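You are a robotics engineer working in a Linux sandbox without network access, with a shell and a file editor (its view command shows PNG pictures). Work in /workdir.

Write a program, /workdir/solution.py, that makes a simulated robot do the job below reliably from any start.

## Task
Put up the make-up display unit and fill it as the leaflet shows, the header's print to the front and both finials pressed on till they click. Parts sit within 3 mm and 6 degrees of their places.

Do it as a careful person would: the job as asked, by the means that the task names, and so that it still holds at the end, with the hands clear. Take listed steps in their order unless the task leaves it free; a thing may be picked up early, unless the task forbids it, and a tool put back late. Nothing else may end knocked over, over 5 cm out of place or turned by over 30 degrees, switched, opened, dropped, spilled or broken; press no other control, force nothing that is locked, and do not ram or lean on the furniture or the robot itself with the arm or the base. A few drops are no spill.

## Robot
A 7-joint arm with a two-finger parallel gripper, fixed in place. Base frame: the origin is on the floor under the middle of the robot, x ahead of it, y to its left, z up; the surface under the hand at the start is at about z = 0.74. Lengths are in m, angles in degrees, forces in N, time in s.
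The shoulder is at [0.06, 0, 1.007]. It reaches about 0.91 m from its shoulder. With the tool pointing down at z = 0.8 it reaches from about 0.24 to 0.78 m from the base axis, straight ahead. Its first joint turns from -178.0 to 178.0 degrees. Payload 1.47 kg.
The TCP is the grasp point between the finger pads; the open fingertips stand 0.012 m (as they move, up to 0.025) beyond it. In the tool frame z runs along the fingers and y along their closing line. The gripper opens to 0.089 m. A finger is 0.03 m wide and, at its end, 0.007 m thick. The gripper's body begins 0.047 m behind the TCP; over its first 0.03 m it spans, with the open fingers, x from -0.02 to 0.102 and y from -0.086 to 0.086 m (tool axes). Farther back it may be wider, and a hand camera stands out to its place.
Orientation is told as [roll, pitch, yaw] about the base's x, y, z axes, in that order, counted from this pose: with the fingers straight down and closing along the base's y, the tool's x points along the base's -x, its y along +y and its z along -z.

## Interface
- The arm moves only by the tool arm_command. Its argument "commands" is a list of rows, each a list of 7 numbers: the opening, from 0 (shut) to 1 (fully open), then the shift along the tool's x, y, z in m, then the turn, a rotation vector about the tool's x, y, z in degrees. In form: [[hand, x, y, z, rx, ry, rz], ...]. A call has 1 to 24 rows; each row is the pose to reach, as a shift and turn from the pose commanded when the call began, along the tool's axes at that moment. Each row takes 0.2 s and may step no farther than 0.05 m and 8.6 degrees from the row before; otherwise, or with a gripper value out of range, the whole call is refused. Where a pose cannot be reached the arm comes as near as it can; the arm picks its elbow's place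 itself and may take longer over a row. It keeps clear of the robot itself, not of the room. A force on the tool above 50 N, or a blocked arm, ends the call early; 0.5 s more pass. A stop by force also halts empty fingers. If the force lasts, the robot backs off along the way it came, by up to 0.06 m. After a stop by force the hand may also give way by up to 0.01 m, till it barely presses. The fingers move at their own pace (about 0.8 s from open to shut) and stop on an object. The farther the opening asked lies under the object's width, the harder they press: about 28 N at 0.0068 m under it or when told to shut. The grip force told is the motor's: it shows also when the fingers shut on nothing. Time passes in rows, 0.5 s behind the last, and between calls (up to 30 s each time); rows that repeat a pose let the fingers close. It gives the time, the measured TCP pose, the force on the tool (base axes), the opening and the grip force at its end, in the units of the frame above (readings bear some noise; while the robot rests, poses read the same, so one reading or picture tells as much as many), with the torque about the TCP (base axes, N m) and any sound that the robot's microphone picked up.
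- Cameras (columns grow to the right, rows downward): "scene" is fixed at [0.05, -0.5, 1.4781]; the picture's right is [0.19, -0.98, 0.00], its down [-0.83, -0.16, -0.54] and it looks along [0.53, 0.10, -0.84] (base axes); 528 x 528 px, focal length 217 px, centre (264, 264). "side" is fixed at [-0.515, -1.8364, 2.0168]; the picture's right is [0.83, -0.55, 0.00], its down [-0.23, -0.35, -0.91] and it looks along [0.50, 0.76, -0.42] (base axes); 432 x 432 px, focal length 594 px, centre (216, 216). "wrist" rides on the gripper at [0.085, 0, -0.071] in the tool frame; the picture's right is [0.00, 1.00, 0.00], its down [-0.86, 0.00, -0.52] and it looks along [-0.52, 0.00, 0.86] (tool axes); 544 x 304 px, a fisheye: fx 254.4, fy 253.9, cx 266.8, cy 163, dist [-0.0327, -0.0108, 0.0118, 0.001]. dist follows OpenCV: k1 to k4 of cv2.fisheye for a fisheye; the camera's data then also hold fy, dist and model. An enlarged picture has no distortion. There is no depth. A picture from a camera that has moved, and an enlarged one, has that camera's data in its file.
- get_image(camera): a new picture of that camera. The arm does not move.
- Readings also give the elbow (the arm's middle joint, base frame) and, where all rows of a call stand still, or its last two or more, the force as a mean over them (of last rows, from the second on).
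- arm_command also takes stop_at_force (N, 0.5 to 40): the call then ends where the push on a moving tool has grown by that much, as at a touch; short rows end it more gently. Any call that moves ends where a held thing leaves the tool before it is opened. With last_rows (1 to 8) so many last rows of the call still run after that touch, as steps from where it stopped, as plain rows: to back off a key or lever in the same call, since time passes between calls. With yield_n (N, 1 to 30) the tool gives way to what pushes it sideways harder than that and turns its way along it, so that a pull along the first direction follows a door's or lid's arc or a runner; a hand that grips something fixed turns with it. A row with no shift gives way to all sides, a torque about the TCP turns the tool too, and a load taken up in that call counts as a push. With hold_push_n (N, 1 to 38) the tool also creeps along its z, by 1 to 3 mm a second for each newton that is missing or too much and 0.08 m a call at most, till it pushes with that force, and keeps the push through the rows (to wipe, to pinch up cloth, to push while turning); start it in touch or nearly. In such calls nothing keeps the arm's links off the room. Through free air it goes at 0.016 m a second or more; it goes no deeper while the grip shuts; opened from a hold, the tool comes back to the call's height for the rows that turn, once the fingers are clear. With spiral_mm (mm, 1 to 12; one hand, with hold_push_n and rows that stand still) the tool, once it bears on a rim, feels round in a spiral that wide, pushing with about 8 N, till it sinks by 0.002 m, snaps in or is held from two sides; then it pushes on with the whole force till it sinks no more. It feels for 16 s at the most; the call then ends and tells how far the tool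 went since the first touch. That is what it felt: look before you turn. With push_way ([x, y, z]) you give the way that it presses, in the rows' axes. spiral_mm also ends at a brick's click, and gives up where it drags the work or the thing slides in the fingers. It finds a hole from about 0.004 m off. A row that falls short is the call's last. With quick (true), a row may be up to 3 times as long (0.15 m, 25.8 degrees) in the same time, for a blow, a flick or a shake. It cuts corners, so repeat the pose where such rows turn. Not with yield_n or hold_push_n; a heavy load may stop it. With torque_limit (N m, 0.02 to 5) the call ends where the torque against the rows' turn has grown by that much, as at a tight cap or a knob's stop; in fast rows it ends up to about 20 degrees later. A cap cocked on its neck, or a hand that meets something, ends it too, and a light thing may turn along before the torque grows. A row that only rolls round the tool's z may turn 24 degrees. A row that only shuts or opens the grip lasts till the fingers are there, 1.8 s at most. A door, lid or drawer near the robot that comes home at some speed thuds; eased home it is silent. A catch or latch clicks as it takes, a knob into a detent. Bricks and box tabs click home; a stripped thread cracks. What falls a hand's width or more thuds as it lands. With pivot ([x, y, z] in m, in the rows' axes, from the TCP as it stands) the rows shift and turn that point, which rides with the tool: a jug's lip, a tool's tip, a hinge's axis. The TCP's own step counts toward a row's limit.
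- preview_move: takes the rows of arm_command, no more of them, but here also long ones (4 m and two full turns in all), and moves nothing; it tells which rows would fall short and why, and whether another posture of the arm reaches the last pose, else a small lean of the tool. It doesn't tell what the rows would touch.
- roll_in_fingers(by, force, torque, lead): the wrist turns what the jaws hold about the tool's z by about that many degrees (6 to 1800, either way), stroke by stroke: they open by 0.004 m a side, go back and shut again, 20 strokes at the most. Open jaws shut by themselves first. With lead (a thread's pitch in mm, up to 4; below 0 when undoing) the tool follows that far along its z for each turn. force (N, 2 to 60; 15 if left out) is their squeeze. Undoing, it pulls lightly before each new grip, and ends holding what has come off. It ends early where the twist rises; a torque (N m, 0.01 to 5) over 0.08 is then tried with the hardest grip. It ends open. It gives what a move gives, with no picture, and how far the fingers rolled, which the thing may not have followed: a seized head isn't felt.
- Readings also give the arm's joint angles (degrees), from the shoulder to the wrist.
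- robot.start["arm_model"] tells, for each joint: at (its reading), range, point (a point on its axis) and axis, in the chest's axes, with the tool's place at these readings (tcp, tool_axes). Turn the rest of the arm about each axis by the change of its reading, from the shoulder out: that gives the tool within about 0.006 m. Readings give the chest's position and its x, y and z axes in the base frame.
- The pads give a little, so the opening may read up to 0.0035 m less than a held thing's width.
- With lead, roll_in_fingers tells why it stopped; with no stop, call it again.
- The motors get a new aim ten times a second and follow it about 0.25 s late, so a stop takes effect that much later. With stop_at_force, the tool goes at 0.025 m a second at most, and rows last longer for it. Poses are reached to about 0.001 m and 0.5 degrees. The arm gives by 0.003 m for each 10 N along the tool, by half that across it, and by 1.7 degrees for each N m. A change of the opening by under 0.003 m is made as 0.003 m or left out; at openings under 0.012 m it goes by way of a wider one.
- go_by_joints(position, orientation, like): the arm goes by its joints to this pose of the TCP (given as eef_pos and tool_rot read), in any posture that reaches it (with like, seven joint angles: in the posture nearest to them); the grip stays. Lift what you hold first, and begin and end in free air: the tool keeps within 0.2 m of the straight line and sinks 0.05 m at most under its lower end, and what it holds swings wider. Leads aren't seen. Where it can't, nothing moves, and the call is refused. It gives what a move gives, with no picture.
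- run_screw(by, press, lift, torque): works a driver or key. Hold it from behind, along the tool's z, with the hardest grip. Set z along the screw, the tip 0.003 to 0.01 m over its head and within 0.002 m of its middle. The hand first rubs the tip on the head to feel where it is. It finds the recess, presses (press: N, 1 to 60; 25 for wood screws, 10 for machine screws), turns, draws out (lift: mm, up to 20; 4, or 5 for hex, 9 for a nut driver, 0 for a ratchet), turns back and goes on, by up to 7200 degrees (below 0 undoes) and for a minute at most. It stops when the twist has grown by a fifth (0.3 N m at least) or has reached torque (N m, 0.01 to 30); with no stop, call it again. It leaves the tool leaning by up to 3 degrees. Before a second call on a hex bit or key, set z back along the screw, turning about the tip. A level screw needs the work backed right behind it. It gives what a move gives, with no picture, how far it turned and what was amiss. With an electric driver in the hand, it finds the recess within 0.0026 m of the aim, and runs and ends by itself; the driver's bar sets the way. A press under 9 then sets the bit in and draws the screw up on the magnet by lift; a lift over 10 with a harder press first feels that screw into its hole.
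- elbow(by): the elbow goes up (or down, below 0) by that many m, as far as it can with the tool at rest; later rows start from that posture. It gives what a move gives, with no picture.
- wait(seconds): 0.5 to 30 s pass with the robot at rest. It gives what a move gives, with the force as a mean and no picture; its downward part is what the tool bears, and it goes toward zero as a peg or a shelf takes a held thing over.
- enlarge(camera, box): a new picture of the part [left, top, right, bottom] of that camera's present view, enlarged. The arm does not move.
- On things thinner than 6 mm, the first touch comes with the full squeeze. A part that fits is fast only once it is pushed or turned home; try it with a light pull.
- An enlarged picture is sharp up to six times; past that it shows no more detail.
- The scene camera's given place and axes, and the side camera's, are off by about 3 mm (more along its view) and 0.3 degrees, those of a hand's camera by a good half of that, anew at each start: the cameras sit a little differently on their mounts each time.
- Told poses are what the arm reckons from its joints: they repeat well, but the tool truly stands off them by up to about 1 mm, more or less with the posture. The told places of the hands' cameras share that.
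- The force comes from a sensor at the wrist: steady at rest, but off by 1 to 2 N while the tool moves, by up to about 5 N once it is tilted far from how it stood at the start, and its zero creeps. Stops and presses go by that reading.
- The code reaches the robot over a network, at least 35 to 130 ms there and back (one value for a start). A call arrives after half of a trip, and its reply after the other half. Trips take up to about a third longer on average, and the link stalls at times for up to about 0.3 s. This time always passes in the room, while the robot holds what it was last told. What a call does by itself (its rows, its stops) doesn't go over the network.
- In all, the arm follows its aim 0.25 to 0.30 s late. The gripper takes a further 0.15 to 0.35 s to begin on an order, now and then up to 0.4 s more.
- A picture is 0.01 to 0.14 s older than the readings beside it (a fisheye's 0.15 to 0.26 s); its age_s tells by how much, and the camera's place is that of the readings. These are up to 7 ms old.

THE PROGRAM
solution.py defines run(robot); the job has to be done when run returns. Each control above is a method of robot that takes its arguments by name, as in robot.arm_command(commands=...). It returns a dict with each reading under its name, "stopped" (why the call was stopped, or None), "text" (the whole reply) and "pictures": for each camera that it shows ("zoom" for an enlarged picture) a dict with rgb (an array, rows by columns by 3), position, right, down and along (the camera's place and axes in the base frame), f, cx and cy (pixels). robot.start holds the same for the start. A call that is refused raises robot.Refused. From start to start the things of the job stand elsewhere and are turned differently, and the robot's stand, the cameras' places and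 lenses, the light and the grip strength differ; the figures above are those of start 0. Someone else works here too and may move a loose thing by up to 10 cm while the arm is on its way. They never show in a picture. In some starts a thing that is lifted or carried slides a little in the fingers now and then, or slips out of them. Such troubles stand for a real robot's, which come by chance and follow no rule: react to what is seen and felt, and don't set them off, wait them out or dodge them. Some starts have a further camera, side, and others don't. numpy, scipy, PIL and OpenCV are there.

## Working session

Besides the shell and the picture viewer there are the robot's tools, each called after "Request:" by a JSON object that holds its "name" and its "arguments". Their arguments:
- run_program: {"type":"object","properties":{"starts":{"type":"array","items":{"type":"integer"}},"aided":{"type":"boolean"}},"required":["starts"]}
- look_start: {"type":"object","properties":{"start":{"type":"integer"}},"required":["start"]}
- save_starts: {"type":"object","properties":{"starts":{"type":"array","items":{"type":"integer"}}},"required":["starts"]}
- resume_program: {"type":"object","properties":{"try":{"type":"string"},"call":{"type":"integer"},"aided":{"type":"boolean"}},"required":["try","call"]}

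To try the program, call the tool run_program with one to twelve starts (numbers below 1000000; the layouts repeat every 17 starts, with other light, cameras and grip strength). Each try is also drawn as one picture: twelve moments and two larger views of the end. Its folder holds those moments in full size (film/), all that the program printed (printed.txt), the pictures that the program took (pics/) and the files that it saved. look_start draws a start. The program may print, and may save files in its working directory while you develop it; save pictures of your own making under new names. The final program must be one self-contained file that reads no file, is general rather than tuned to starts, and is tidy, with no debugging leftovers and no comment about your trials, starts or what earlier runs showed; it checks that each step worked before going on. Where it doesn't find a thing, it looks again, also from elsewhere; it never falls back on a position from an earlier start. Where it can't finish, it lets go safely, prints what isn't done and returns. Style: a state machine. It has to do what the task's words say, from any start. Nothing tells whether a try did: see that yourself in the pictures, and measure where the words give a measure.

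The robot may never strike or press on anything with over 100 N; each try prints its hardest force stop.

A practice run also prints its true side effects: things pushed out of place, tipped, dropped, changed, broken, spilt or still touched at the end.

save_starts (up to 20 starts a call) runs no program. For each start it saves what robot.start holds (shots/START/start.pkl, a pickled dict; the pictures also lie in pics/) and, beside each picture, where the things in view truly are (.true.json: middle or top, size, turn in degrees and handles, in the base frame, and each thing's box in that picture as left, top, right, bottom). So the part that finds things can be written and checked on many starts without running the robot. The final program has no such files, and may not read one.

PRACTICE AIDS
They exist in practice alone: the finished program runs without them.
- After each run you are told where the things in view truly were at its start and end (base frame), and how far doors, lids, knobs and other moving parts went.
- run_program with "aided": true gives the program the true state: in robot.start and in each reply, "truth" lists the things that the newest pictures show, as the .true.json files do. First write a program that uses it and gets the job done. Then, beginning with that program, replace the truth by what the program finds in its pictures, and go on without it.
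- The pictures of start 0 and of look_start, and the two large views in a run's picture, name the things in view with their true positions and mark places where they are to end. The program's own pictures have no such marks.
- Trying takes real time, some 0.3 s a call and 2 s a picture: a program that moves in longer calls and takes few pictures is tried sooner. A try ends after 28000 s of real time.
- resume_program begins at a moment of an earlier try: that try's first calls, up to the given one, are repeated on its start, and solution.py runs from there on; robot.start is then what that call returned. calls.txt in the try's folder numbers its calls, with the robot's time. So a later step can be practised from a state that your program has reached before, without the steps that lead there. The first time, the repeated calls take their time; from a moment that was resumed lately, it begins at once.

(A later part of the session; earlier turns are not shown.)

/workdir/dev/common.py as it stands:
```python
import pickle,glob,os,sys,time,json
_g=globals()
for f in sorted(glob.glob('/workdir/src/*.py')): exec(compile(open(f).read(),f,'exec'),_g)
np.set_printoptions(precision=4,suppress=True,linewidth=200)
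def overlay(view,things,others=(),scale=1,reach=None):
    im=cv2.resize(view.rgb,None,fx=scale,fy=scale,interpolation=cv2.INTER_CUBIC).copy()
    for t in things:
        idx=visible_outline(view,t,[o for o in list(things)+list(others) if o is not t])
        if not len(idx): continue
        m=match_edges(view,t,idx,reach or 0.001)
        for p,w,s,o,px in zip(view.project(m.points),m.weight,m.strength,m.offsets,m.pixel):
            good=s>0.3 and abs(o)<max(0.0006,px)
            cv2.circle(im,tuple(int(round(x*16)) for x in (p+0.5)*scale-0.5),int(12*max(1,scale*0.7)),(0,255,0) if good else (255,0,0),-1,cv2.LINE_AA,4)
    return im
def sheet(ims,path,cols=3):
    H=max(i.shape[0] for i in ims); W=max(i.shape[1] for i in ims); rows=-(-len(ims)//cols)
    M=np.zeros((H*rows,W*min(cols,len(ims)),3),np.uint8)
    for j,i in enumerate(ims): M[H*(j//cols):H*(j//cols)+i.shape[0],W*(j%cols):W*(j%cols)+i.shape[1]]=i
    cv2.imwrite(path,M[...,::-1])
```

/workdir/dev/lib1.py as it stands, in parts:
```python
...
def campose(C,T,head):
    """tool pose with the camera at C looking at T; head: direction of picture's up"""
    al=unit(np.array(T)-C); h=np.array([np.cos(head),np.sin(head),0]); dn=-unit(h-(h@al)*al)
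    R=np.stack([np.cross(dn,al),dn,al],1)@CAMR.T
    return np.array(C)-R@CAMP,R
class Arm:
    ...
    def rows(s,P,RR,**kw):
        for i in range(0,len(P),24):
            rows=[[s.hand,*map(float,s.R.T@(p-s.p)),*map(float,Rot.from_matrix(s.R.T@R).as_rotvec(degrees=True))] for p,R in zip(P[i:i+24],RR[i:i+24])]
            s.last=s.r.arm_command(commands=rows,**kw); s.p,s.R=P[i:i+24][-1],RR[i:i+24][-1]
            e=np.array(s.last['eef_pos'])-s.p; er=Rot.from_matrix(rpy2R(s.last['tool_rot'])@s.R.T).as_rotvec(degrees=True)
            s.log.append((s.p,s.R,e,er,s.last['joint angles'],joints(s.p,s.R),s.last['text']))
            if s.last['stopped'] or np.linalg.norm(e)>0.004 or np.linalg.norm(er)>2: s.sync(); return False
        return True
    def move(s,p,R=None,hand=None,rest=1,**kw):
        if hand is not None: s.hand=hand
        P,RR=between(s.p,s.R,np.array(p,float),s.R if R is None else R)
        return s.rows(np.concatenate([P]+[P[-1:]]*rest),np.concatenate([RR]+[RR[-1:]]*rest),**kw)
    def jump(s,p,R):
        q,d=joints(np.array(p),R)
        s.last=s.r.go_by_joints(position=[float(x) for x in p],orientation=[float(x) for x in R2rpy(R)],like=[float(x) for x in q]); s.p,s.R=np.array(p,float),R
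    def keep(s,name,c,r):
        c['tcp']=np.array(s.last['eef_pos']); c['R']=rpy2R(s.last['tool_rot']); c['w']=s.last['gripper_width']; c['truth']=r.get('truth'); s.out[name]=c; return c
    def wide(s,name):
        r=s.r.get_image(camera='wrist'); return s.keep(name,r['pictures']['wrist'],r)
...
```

```bash
cd /workdir && cat dev/calib.py dev/calib2.py dev/mos.py; sed -n 70,200p solution.py; head -c 3500 truth_all.txt
```

```text
exec(open('/workdir/dev/common.py').read())
o=pickle.load(open('/workdir/runs/006_start0/out.pkl','rb'))[0]
def views_of(n,mount): return [View(c,0.0888,mount) for k,c in o.items() if k.rsplit('_',1)[0]==n]
def shapefit(build,par,frames,viewsets,reaches,free_mount=False,mount=None,pervw=True,fixed=(),others=(),upright=True):
    """joint fit of shape parameters, poses, optional mount, per-view offsets"""
    keys=[k for k in par if k not in fixed]; frames=list(frames)
    allv=[v for vs in viewsets for v in vs]
    voff=np.zeros((len(allv),3))
    for reach in reaches:
        sh=build(**par); sh2=[]
        for k in keys:
            p=dict(par); p[k]+=1e-4; sh2.append(build(**p))
        n=len(keys)+6*len(frames)+6+3*len(allv); A=np.zeros((n,n)); b=np.zeros(n); vi=0; res=[]
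        for fi,vs in enumerate(viewsets):
            t=Thing('x',sh,frames[fi])
            for v in vs:
                idx=visible_outline(v,t,others)
                if len(idx):
                    m=match_edges(v,t,idx,reach); w=match_weights(m,reach/2.5); J=np.zeros((len(idx),n))
                    e=apply(inverse(t.pose),v.eye[None])[0]; P0=sh.outline(e)[0]
                    for j,s2 in enumerate(sh2):
                        P1=s2.outline(e)[0]
                        if len(P1)==len(P0): J[:,j]=dot((P1-P0)[idx]@t.pose[:3,:3].T,m.normals)/1e-4
                    c=len(keys)+6*fi; J[:,c:c+3]=m.normals; J[:,c+3:c+6]=np.cross(m.points-t.middle,m.normals)
                    c=len(keys)+6*len(frames); Rc=v.camera[:3,:3]
                    J[:,c:c+3]=-m.normals@Rc; J[:,c+3:c+6]=-np.cross(m.points-v.eye,m.normals)@Rc
                    J[:,c+6+3*vi:c+9+3*vi]=-m.normals
                    A+=J.T@(J*w[:,None]); b+=J.T@(w*m.offsets); res.append(m.offsets[(m.strength>0.3)])
                vi+=1
        c=len(keys)+6*len(frames); d=np.zeros(n); d[:len(keys)]=1; d[len(keys):c]=np.tile([1e2]*3+([1e12,1e12,10] if upright else [10]*3),len(frames))
        d[c:c+6]=[1e4]*3+[1e4]*3 if free_mount else 1e16
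        s=10/(0.0005)**2 if pervw else 1e16; d[c+6:]=s; b[c+6:]-=s*voff.ravel()
        x=np.linalg.solve(A+np.diag(d),b)
        for j,k in enumerate(keys): par[k]+=x[j]
        for fi in range(len(frames)): frames[fi]=nudged(frames[fi],x[len(keys)+6*fi:][:6],Thing('x',sh,frames[fi]).middle)
        mount=mount@pose(x[c:c+3])@turn(np.degrees(x[c+3:c+6])); voff+=x[c+6:].reshape(-1,3)
        for v,of in zip(allv,voff): v.camera=shifted(v.tool@mount,of)
    r=np.concatenate(res); print({k:round(float(v),2) for k,v in par.items()},'mad mm %.3f'%(np.median(np.abs(r))*1000),'voff rms',np.round(voff.std(0)*1000,2))
    for f in frames: print('  ',place_of(f),turn_of(f))
    return build(**par),frames,mount,voff
def base(W=266,y0=-95,y1=45,y2=95,h=22,H=46,px1=30,px2=90,py=-63.5,pr=19.5,bx=110,by=-3,br=15.5,sx=176.6,sy=36.6,syc=-3,kx=105,ky=70,kw=23.6,kd=19.6,W2=266,y1b=45):
    s=Shape('base',6,1)
    s.box((W,y1-y0),(0,h),'white',(0,(y0+y1)/2),0.5,corner=5); s.box((W2,y2-y1b),(0,H),'black',(0,(y2+y1b)/2),0.7,corner=3)
    for x in (-px2,-px1,px1,px2): s.ring([x,py,h],pr,(-1,0),(0,1))
    for x in (-bx,bx): s.ring([x,by,h],br,(-1,0),(0,1))
    s.frame([0,syc,h],(sx,sy),(-1,0),(0,1))
    for x in (-kx,kx): s.frame([x,ky,H],(kw,kd),(-1,0),(0,1))
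    return s.done()
import inspect
def defaults(f): return {k:float(v.default) for k,v in inspect.signature(f).parameters.items()}
if __name__=='__main__':
    vs=views_of('base',CAMERA_MOUNT); par=defaults(base)
    F=pose([0.548,-0.119,0.74])@turn([0,0,-90])
    sh,(F,),mount,vo=shapefit(base,par,[F],[vs],[0.005,0.004,0.003],True,CAMERA_MOUNT,False,fixed=list(par))
    sh,(F,),mount,vo=shapefit(base,par,[F],[vs],[0.003,0.003,0.002,0.002,0.0015,0.001,0.001,0.001],True,mount,True,fixed=['y0','H'])
    print(place_of(inverse(CAMERA_MOUNT)@mount),turn_of(inverse(CAMERA_MOUNT)@mount)); print(vo*1000)
    pickle.dump(mount,open('/workdir/dev/mount0.pkl','wb'))
    sheet([overlay(v,[Thing('b',sh,F)]) for v in vs[:6]],'/workdir/v/a.png')
exec(open('/workdir/dev/calib.py').read().split("if __name__")[0])
vs=views_of('base',CAMERA_MOUNT); par=defaults(base); par.update(h=24,ky=69,py=-63.5)
F=pose([0.5475,-0.119,0.74])@turn([0,0,-90.5])
sh,(F,),mount,vo=shapefit(base,par,[F],[vs],[0.005,0.004,0.003],True,CAMERA_MOUNT,False,fixed=list(par))
sh,(F,),mount,vo=shapefit(base,par,[F],[vs],[0.003,0.003,0.002,0.002,0.0015,0.001,0.001,0.001],True,mount,True,fixed=['y0','H','px2','bx','kx'])
print('mount',place_of(inverse(CAMERA_MOUNT)@mount),turn_of(inverse(CAMERA_MOUNT)@mount))
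pickle.dump(mount,open('/workdir/dev/mount0.pkl','wb'))
RE=[0.003,0.002,0.002,0.0015,0.001,0.001,0.0007,0.0007,0.0007]
ims=[]
def do(build,items,fixed=(),upright=True,show=(0,),pre=[0.005,0.004,0.003,0.003]):
    par=defaults(build); vss=[views_of(n,mount) for n,_ in items]
    sh,Fs,_,_=shapefit(build,par,[f for _,f in items],vss,pre,False,mount,False,fixed=list(par),upright=upright)
    sh,Fs,_,_=shapefit(build,par,Fs,vss,RE,False,mount,True,fixed=fixed,upright=upright)
    for j in show: ims.append(overlay(vss[0][j],[Thing('b',sh,Fs[0])]))
def lip(w=18.6,wb=18.6,H=74,z1=30,z2=33,bv=1.2,bb=1):
    s=Shape('l',3,4); s.box((wb,wb),(0,z1),'black',bevel=bb,top=0); s.box((w,w),(z2,H),'own',bevel=bv,foot=0)
    s.frame([0,0,z1],(wb,wb),(1,0),(1,0),corner=2); s.frame([0,0,z2],(w,w),(1,0),(1,0),corner=2); return s.done()
do(lip,[('lip',pose([0.462,0.144,0.748])@turn([0,0,50])),('lip2',pose([0.444,0.26,0.748])@turn([0,0,124]))],fixed=['H'],show=(7,))
def pot(d=37,db=37,H=25,z1=12,z2=14,bv=1.5):
    s=Shape('p',3,0); s.cylinder(db,(0,z1),'black',bevel=1,top=0); s.cylinder(d,(z2,H),'own',bevel=bv,foot=0); s.ring([0,0,z1],db/2,(1,0),(1,0)); s.ring([0,0,z2],d/2,(1,0),(1,0)); return s.done()
do(pot,[('pot',pose([0.396,-0.493,0.74])),('pot2',pose([0.483,-0.292,0.748]))],fixed=['H'])
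def bot(d=29,dc=22,H=88,z1=58,z2=61,bv=3,bc=1.5,bf=2):
    s=Shape('b',3,0); s.cylinder(d,(0,z1),'own',bevel=bv,foot=0); s.ring([0,0,0],d/2,(1,0),(0,-1),bf,0.5); s.cylinder(dc,(z2,H),'black',bevel=bc,foot=0);s.ring([0,0,z2],dc/2,(1,0),(1,0)); return s.done()
do(bot,[('bot',pose([0.54,-0.398,0.748]))],fixed=['H'])
def fin(d=24,z1=14,d2=16,z2=21,d3=8,z3=22.5):
    s=Shape('f',2.5,0); s.cylinder(d,(0,z1),'black',bevel=0.3,top=0); s.ring([0,0,z1],d/2,(1,0),(.85,.5)); s.ring([0,0,z2],d2/2,(.85,.5),(.25,1)); s.solid((d2,d2),(z1,z2),round=True); return s.done()
v=views_of('fin2',mount); 
from lib0 import tri
P=tri([(o['fin2_5'],(1421-1088,250)),(o['fin_8'],(701-544,225))]); print('fin',P)
do(fin,[('fin2',pose([P[0],P[1],0.748]))],fixed=['d3','z3'],show=(4,7))
def rail(L=175,W=35,H=32,p1=14,p2=42,p3=70,a=20.5,b=20.5):
    s=Shape('r',4,2); s.box((L,W),(0,H),'brass',bevel=0.6,corner=1.5)
    for x in (p1,p2,p3,-p1,-p2,-p3): s.frame([x,0,H],(a,b),(-1,0),(0,1))
    return s.done()
do(rail,[('rail',pose([0.617,0.318,0.764])@turn([0,0,66])@turn([0,5,0])@pose([0,0,-0.016]))],fixed=[],upright=False,show=(2,))
def post(L=22,W=18,H=134,g=5.6,gd=6,pd=6.5,ph=141,gz=40):
    s=Shape('post',2.5,2); s.solid((L,W),(0,H)); 
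    for sx in(-1,1):
        for sy in (-1,1):
            s.line([sx*L/2,sy*W/2,H/2+8],Z,H/2-9,sx*X,sy*Y,0.5); s.line([sx*L/2,sy*g/2,(H+gz)/2],Z,(H-gz)/2-1,sx*X,-sy*Y,0.3)
            s.line([sx*L/2,sy*5.9,H],Y,2.4,sx*X,Z,0.4); s.line([sx*8,sy*g/2,H],X,2.4,-sy*Y,Z,0.3)
        s.line([0,sx*W/2,H],X,10,sx*Y,Z,0.4); s.line([sx*(L/2-gd),0,H],Y,2.4,sx*X,Z,0.3); s.line([sx*L/2,0,gz],Y,2.4,sx*X,Z,0.3)
    s.cylinder(pd,(H,ph),'brass',bevel=1.2,foot=0); return s.done()
do(post,[('post',pose([0.576,-0.313,0.748])@turn([0,0,-89]))],fixed=['ph'],show=(1,))
def head(L=198,T=4,H=92):
    s=Shape('h',4,1); s.box((L,T),(14,H),'h',bevel=0.2,foot=0); return s.done()
do(head,[('head',pose([0.660,-0.412,0.748])@turn([0,0,-89]))],fixed=['H'],upright=False,show=(0,4))
sheet(ims,'/workdir/v/a.png')
import pickle,sys,numpy as np
from PIL import Image,ImageDraw
o=pickle.load(open(sys.argv[1],'rb')); o=o[0] if isinstance(o,tuple) else o; names=sys.argv[3:] or list(o)
n=len(names); c=min(n,3) if n!=4 else 2; r=(n+c-1)//c; H=max(o[k]['rgb'].shape[0] for k in names)
M=Image.new('RGB',(544*c,H*r))
for j,k in enumerate(names):
    im=Image.fromarray(o[k]['rgb']); ImageDraw.Draw(im).text((5,5),k,fill=(255,255,0)); M.paste(im,(544*(j%c),H*(j//c)))
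M.save(sys.argv[2])
        u,v=project(c,P); u=int(np.clip(u,half,544-half)); v=int(np.clip(v,half,304-half))
        r=s.r.enlarge(camera='wrist',box=[u-half,v-half,u+half,v+half]); return s.keep(name,r['pictures']['zoom'],r)
def run(robot):
    a=Arm(robot); t0=time.time()
    a.rows(*[np.array(x) for x in zip(*[(a.p+UP*(1.1-a.p[2])*(i+1)/3,a.R) for i in range(3)])])
    T={'base':[0.548,-0.119,0.765],'lip':[0.462,0.144,0.785],'lip2':[0.444,0.26,0.785],'fin':[0.455,0.068,0.757],'fin2':[0.392,0.085,0.757],'rail':[0.617,0.318,0.764],'pot':[0.396,-0.493,0.752],'pot2':[0.483,-0.292,0.76],
       'bot':[0.54,-0.398,0.792],'post':[0.576,-0.313,0.83],'head':[0.66,-0.413,0.8],'matl':[0.48,0.17,0.748],'matr':[0.55,-0.41,0.748],'cloth':[0.78,0.3,0.76]}
    H={'base':105,'rail':70,'head':90,'post':70,'matl':125,'matr':125,'cloth':110}
    groups=[(['base'],[0.548,-0.119,0.765]),(['lip','lip2','fin','fin2','matl'],[0.45,0.14,0.77]),(['rail','cloth'],[0.65,0.3,0.77]),(['pot','pot2','bot','post','head','matr'],[0.53,-0.39,0.78])]
    for names,C in groups:
        C=np.array(C); az=np.arctan2(C[1],C[0]-0.06)
        for j,(dy,el) in enumerate([(50,50),(95,35),(140,20),(180,0.1),(220,35),(265,50),(310,35),(95,8),(265,65)]):
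            head=az+np.radians(dy)+np.pi; e=np.radians(el); d=0.33 if el<45 else (0.38 if el<60 else 0.5)
            cam=C+d*np.array([np.sin(e)*np.cos(head),np.sin(e)*np.sin(head),np.cos(e)])
            p,R=campose(cam,C,head); q,ext=joints(p,R)
            if ext>0.64 or ext<0.25 or not 20<q[5]<160 or abs(q[6])>165 or p[2]<0.95 or cam[0]>0.74: continue
            try:
                a.jump(p+UP*max(0,1.03-p[2]),R)
            except robot.Refused as ex: continue
            a.move(p,R,rest=3)
            for n in names: a.zoom(f'{n}_{j}',T[n],H.get(n,45))
            a.move(p+UP*max(0,1.03-p[2]),R,rest=0)
    pickle.dump((a.out,a.log,robot.start),open('out.pkl','wb')); print(time.time()-t0,list(a.out))
== 0 [0.4392, -0.145, 1.0291] [-0.1, 0.0, 0.2] [-0.0001, -0.0001, 1.007] ['scene', 'wrist', 'side'] [ 0.05   -0.5     1.4781] 216.8
   tester unit base [0.548, -0.119, 0.763] [0.266, 0.19, 0.046] -90.0 0 [0.74, 0.786] 
   lipstick rail [0.617, 0.318, 0.764] [0.175, 0.035, 0.032] 66.0 5 [0.74, 0.787] 
   beige tester lipstick [0.444, 0.26, 0.785] [0.019, 0.019, 0.074] 124.0 0 [0.748, 0.822] 
   pink tester lipstick [0.585, 0.185, 0.785] [0.019, 0.019, 0.074] 177.0 0 [0.748, 0.822] 
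   orange tester lipstick [0.518, 0.307, 0.785] [0.019, 0.019, 0.074] -139.0 0 [0.748, 0.822] 
   red tester lipstick [0.539, 0.21, 0.785] [0.019, 0.019, 0.074] -128.0 0 [0.748, 0.822] 
   purple tester lipstick [0.462, 0.144, 0.785] [0.019, 0.019, 0.074] 50.0 0 [0.748, 0.822] 
   brown tester lipstick [0.592, 0.112, 0.785] [0.019, 0.019, 0.074] 152.0 0 [0.748, 0.822] 
   pink shadow pot [0.425, -0.375, 0.757] [0.037, 0.037, 0.025] 96.0 18 [0.739, 0.776] 
   gold shadow pot [0.483, -0.292, 0.76] [0.037, 0.037, 0.025] 172.0 0 [0.748, 0.773] 
   teal shadow pot [0.396, -0.493, 0.752] [0.037, 0.037, 0.025] -161.0 0 [0.74, 0.765] 
   purple shadow pot [0.487, -0.38, 0.76] [0.037, 0.037, 0.025] -89.0 0 [0.748, 0.773] 
   light foundation bottle [0.613, -0.452, 0.792] [0.029, 0.029, 0.088] 150.0 0 [0.748, 0.836] 
   dark foundation bottle [0.54, -0.398, 0.792] [0.029, 0.029, 0.088] 50.0 0 [0.748, 0.836] 
   grooved post [0.576, -0.313, 0.818] [0.022, 0.018, 0.141] -89.0 0 [0.748, 0.889] 
   grooved post [0.579, -0.513, 0.818] [0.022, 0.018, 0.141] -89.0 0 [0.748, 0.889] 
== 1 [0.3813, 0.1635, 0.99] [0.0, 0.0, 0.0] [-0.0001, 0.0001, 1.0069] ['scene', 'wrist', 'side'] [ 0.0708 -1.2486  1.4339] 584.2
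   tester unit base [0.582, -0.07, 0.763] [0.266, 0.19, 0.046] -90.0 0 [0.74, 0.786] 
   lipstick rail [0.484, 0.293, 0.764] [0.175, 0.035, 0.032] -15.0 5 [0.74, 0.788] 
   beige tester lipstick [0.646, 0.115, 0.785] [0.019, 0.019, 0.074] 52.0 0 [0.748, 0.822] 
   pink tester lipstick [0.705, 0.271, 0.785] [0.019, 0.019, 0.074] 42.0 0 [0.748, 0.822] 
   orange tester lipstick [0.655, 0.163, 0.785] [0.019, 0.019, 0.074] -27.0 0 [0.748, 0.822] 
   red tester lipstick [0.692, 0.221, 0.785] [0.019, 0.019, 0.074] 93.0 0 [0.748, 0.822] 
   purple tester lipstick [0.662, 0.351, 0.785] [0.019, 0.019, 0.074] 13.0 0 [0.748, 0.822] 
   brown tester lipstick [0.493, 0.183, 0.785] [0.019, 0.019, 0.074] -49.0 0 [0.748, 0.822] 
   pink shadow pot [0.523, -0.355, 0.76] [0.037, 0.037, 0.025] -166.0 0 [0.748, 0.773] 
   gold shadow pot [0.552, -0.26, 0.76] [0.037, 0.037, 0.025] 36.0 0 [0.748, 0.773] 
   teal shadow pot [0.458, -0.468, 0.758] [0.037, 0.037, 0.025] 176.0 21 [0.739, 0.777] 
   purple shadow pot [0.64, -0.321, 0.76] [0.037, 0.037, 0.025] -88.0 0 [0.748, 0.773] 
   light foundation bottle [0.419, -0.272, 0.754] [0.029, 0.029, 0.088] -90.0 90 [0.737, 0.771] 
   dark foundation bottle [0.438, -0.377, 0.784] [0.029, 0.029, 0.088] 92.0 0 [0.74, 0.828] 
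   grooved post [0.607, -0.26, 0.818] [0.022, 0.018, 0.141] -90.0 0 [0.748, 0.889] 
   grooved post [0.607, -0.46, 0.818] [0.022, 0.018, 0.141] -90.0 0 [0.748, 0.889] 
== 2 [0.4122, 0.2117, 1.0746] [-0.1, -0.1, 0.1] [0.0001, -0.0, 1.007] ['scene', 'wrist', 'side'] [ 0.05   -0.5     1.4782] 251.4
   tester unit base [0.532, -0.12, 0.763] [0.266, 0.19, 0.046] -90.0 0 [0.74, 0.786] 
   lipstick rail [0.407, 0.247, 0.763] [0.175, 0.035, 0.032] -127.0 6 [0.74, 0.785] 
   beige tester lipstick [0.695, 0.143, 0.749] [0.019, 0.019, 0.074] -66
```

View /workdir/start0/pics/000_scene.png

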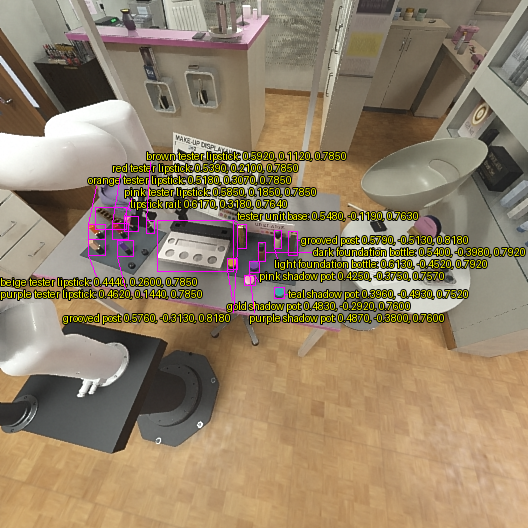

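```bash
cd /workdir && python3 dev/mos.py runs/005_start5/out.pkl v/a.png z0 z1 z2 z3 z4 z5 z6 z7 leaf && python3 dev/mos.py runs/005_start5/out.pkl v/b.png w0 w1 w2 w3 w4 w5 w6 w7 && python3 dev/mos.py runs/006_start0/out.pkl v/c.png head_0 head_1 head_2 head_4 head_5 head_6 matr_0 matr_5 matr_7; python3 -c "
import pickle
o=pickle.load(open('runs/006_start0/out.pkl','rb'))[0]; print(list(o))"
```

```text
['base_0', 'base_1', 'base_2', 'base_3', 'base_4', 'base_5', 'base_6', 'base_7', 'lip_0', 'lip2_0', 'fin_0', 'fin2_0', 'matl_0', 'lip_1', 'lip2_1', 'fin_1', 'fin2_1', 'matl_1', 'lip_2', 'lip2_2', 'fin_2', 'fin2_2', 'matl_2', 'lip_4', 'lip2_4', 'fin_4', 'fin2_4', 'matl_4', 'lip_5', 'lip2_5', 'fin_5', 'fin2_5', 'matl_5', 'lip_6', 'lip2_6', 'fin_6', 'fin2_6', 'matl_6', 'lip_7', 'lip2_7', 'fin_7', 'fin2_7', 'matl_7', 'lip_8', 'lip2_8', 'fin_8', 'fin2_8', 'matl_8', 'rail_0', 'cloth_0', 'rail_3', 'cloth_3', 'rail_6', 'cloth_6', 'rail_7', 'cloth_7', 'pot_0', 'pot2_0', 'bot_0', 'post_0', 'head_0', 'matr_0', 'pot_1', 'pot2_1', 'bot_1', 'post_1', 'head_1', 'matr_1', 'pot_2', 'pot2_2', 'bot_2', 'post_2', 'head_2', 'matr_2', 'pot_3', 'pot2_3', 'bot_3', 'post_3', 'head_3', 'matr_3', 'pot_6', 'pot2_6', 'bot_6', 'post_6', 'head_6', 'matr_6', 'pot_7', 'pot2_7', 'bot_7', 'post_7', 'head_7', 'matr_7']Traceback (most recent call last):
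  File "/workdir/dev/mos.py", line 4, in <module>
    n=len(names); c=min(n,3) if n!=4 else 2; r=(n+c-1)//c; H=max(o[k]['rgb'].shape[0] for k in names)
                                                             ~~~^^^^^^^^^^^^^^^^^^^^^^^^^^^^^^^^^^^^^
  File "/workdir/dev/mos.py", line 4, in <genexpr>
    n=len(names); c=min(n,3) if n!=4 else 2; r=(n+c-1)//c; H=max(o[k]['rgb'].shape[0] for k in names)
                                                                 ~^^^
KeyError: 'head_4'
```

View /workdir/v/a.png

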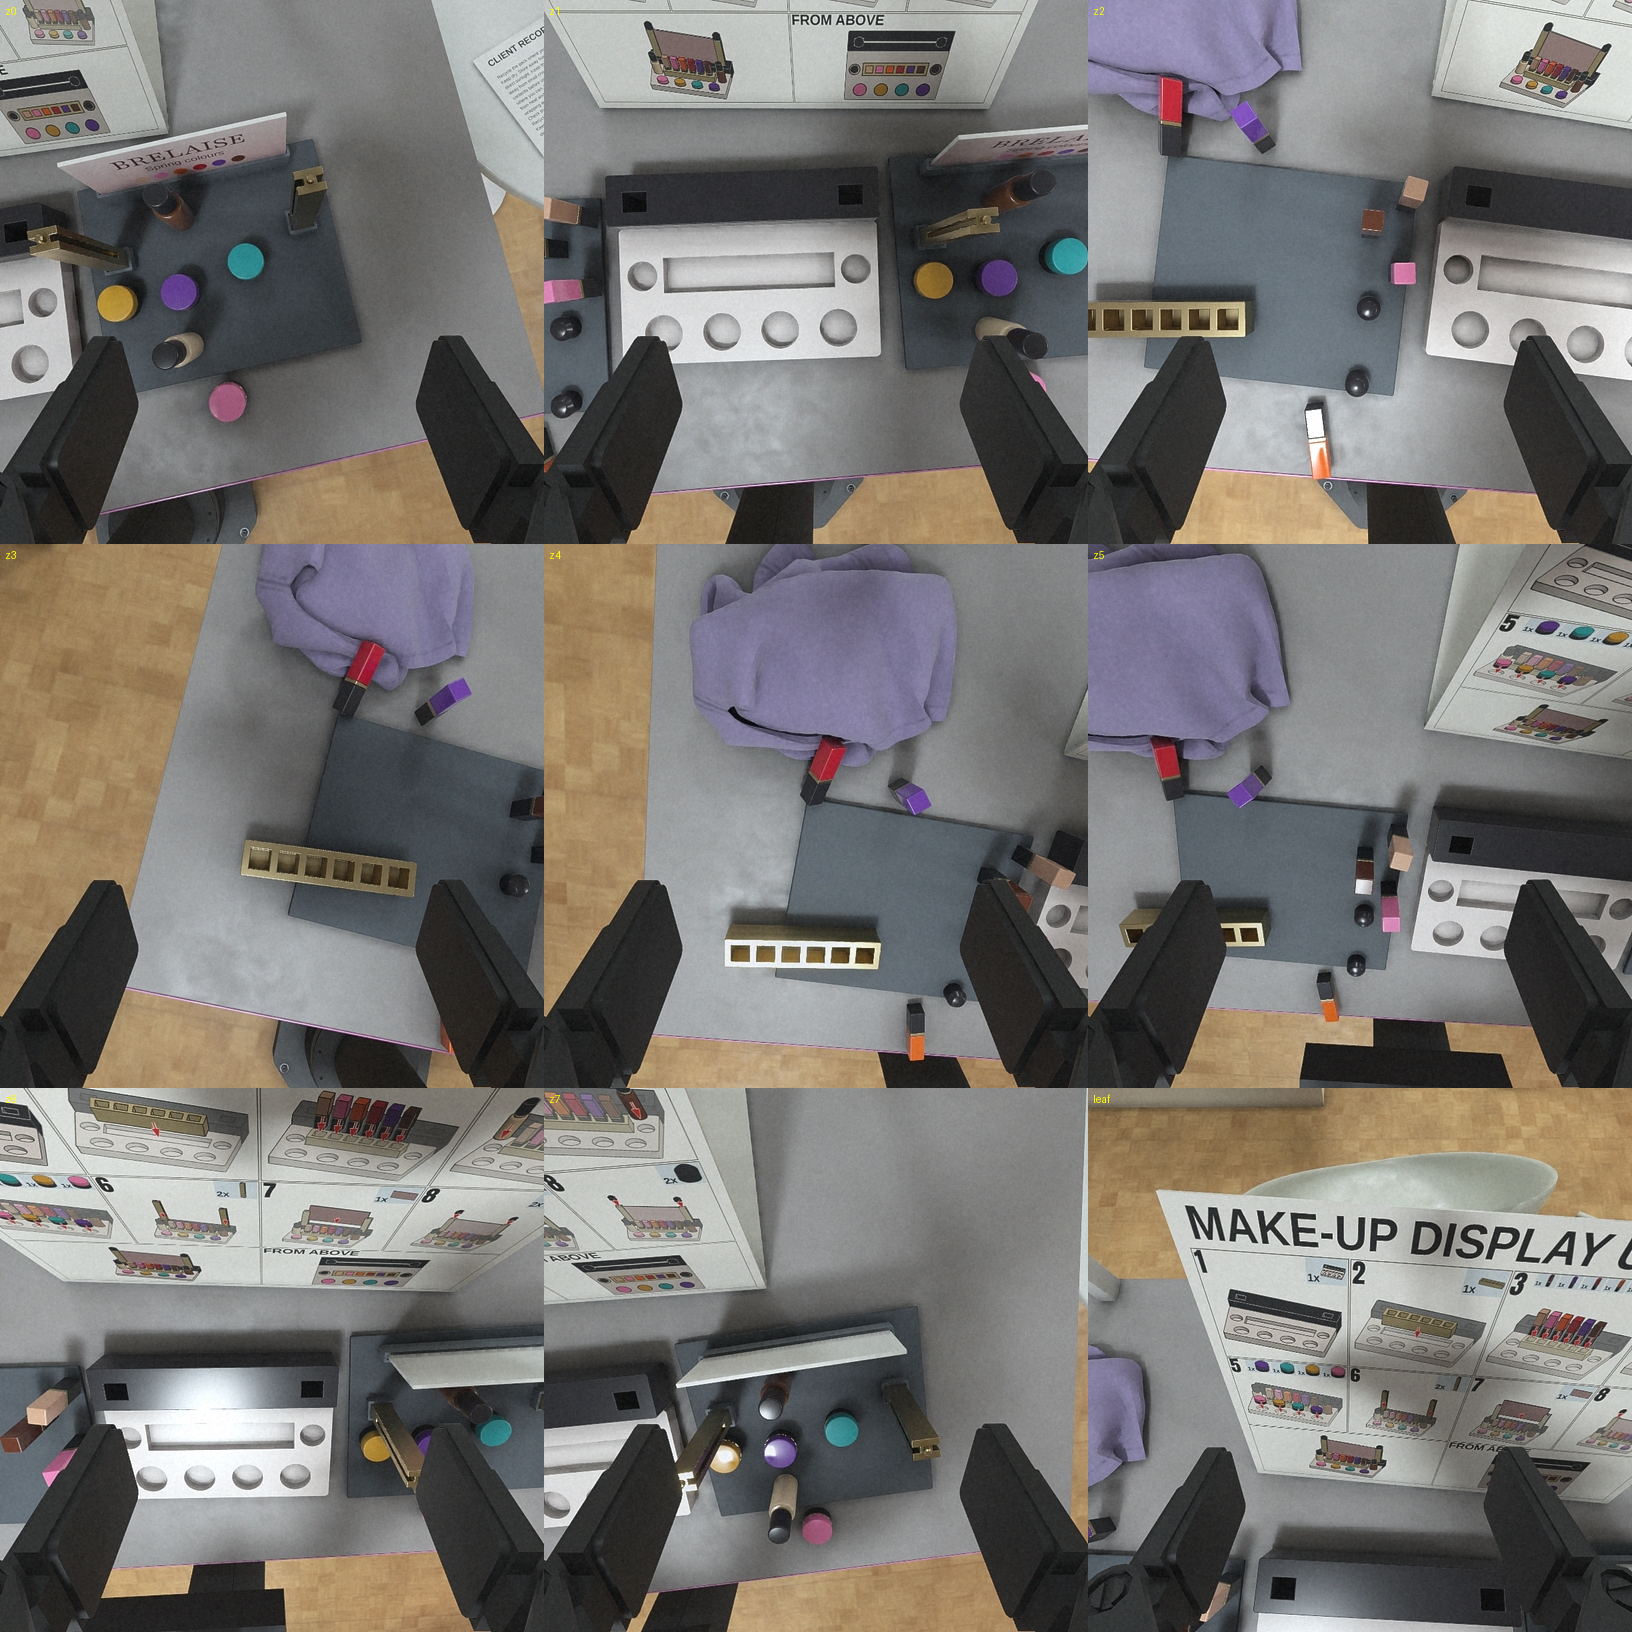

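View /workdir/v/b.png

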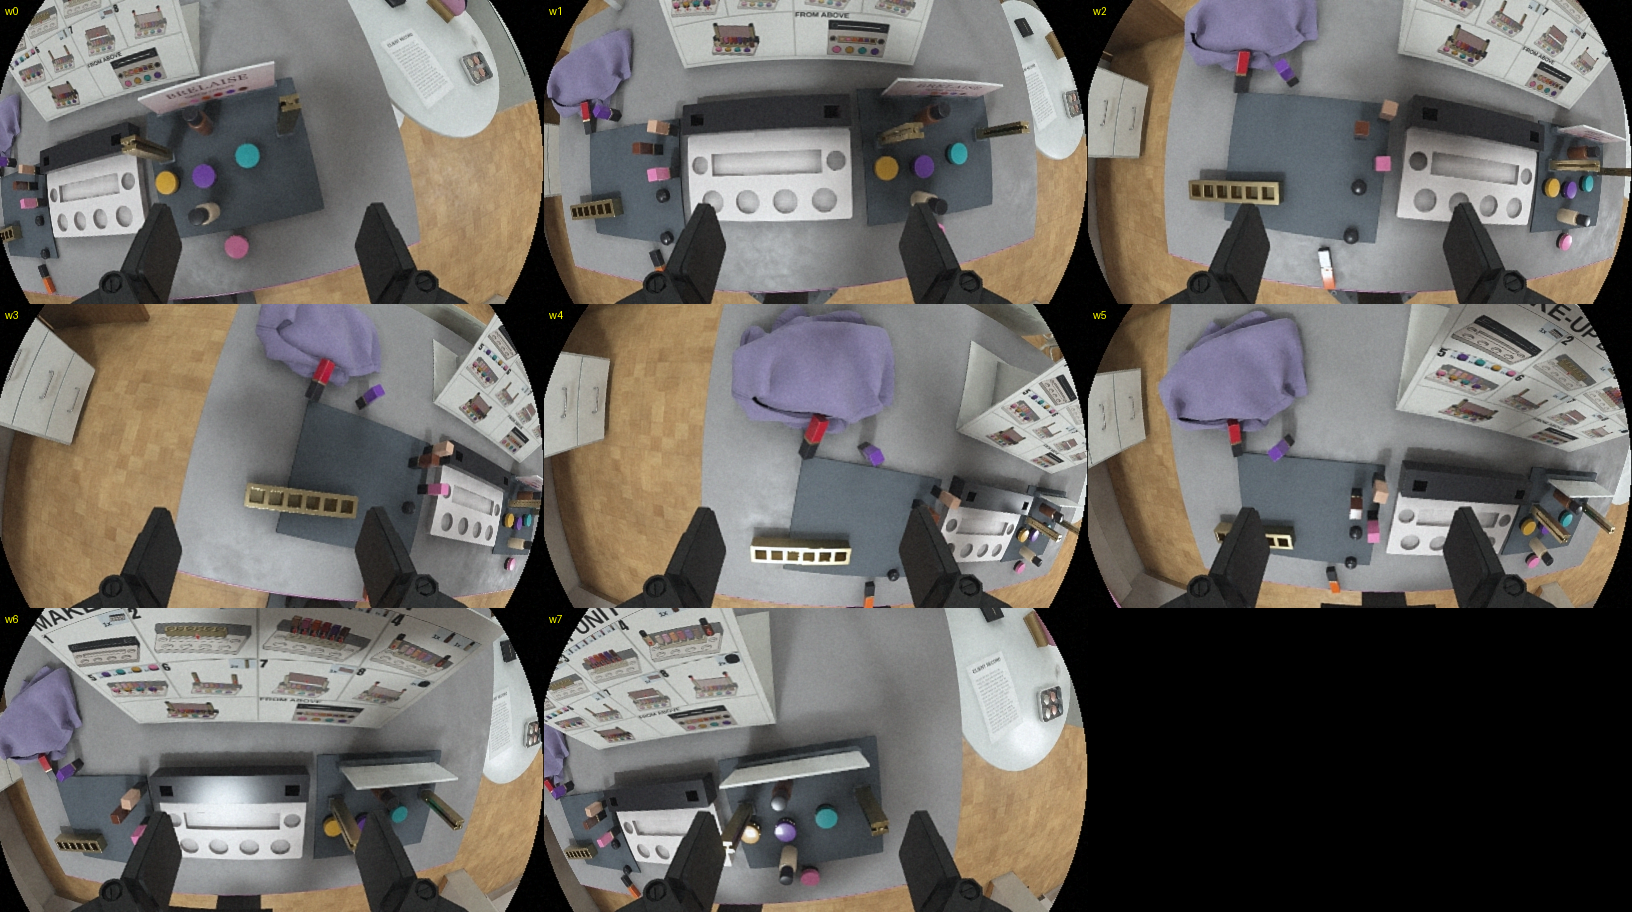

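```bash
cd /workdir && cp solution.py dev/collect_closeups.py && cat > dev/collect_run.py <<'EOF'
def run(robot):
    a=Arm(robot); t0=time.time()
    n=max(1,int(np.ceil(abs(1.1-a.p[2])/0.04)))
    a.rows(*[np.array(x) for x in zip(*[(a.p+UP*(1.1-a.p[2])*(i+1)/n,a.R) for i in range(n)])])
    V=[(0.47,-0.42,0.51,-0.42),(0.53,-0.14,0.53,-0.14),(0.53,0.14,0.53,0.14),(0.47,0.42,0.51,0.40),(0.72,0.38,0.62,0.34),(0.78,0.14,0.62,0.14),(0.78,-0.14,0.62,-0.14),(0.72,-0.40,0.60,-0.38)]
    for j,(x,y,tx,ty) in enumerate(V):
        p,R=campose(np.array([x,y,1.15]),[tx,ty,0.76],0.3*np.arctan2(y,x))
        if j==0: a.jump(p,R)
        a.move(p,R,rest=3)
        a.wide(f'w{j}'); r=robot.enlarge(camera='wrist',box=[267-150,2,267+150,302]); a.keep(f'z{j}',r['pictures']['zoom'],r)
    p,R=campose(np.array([0.5,-0.1,1.15]),[0.76,-0.1,0.85],0.0)
    a.jump(p,R); a.move(p,R,rest=3); r=robot.enlarge(camera='wrist',box=[267-140,2,267+140,282]); a.keep('leaf',r['pictures']['zoom'],r)
    st={k:v for k,v in robot.start.items() if k!='pictures'}
    pickle.dump((a.out,a.log,st),open('out.pkl','wb'))
EOF
cat dev/lib1.py dev/collect_run.py > solution.py
```

```text
(no output)
```

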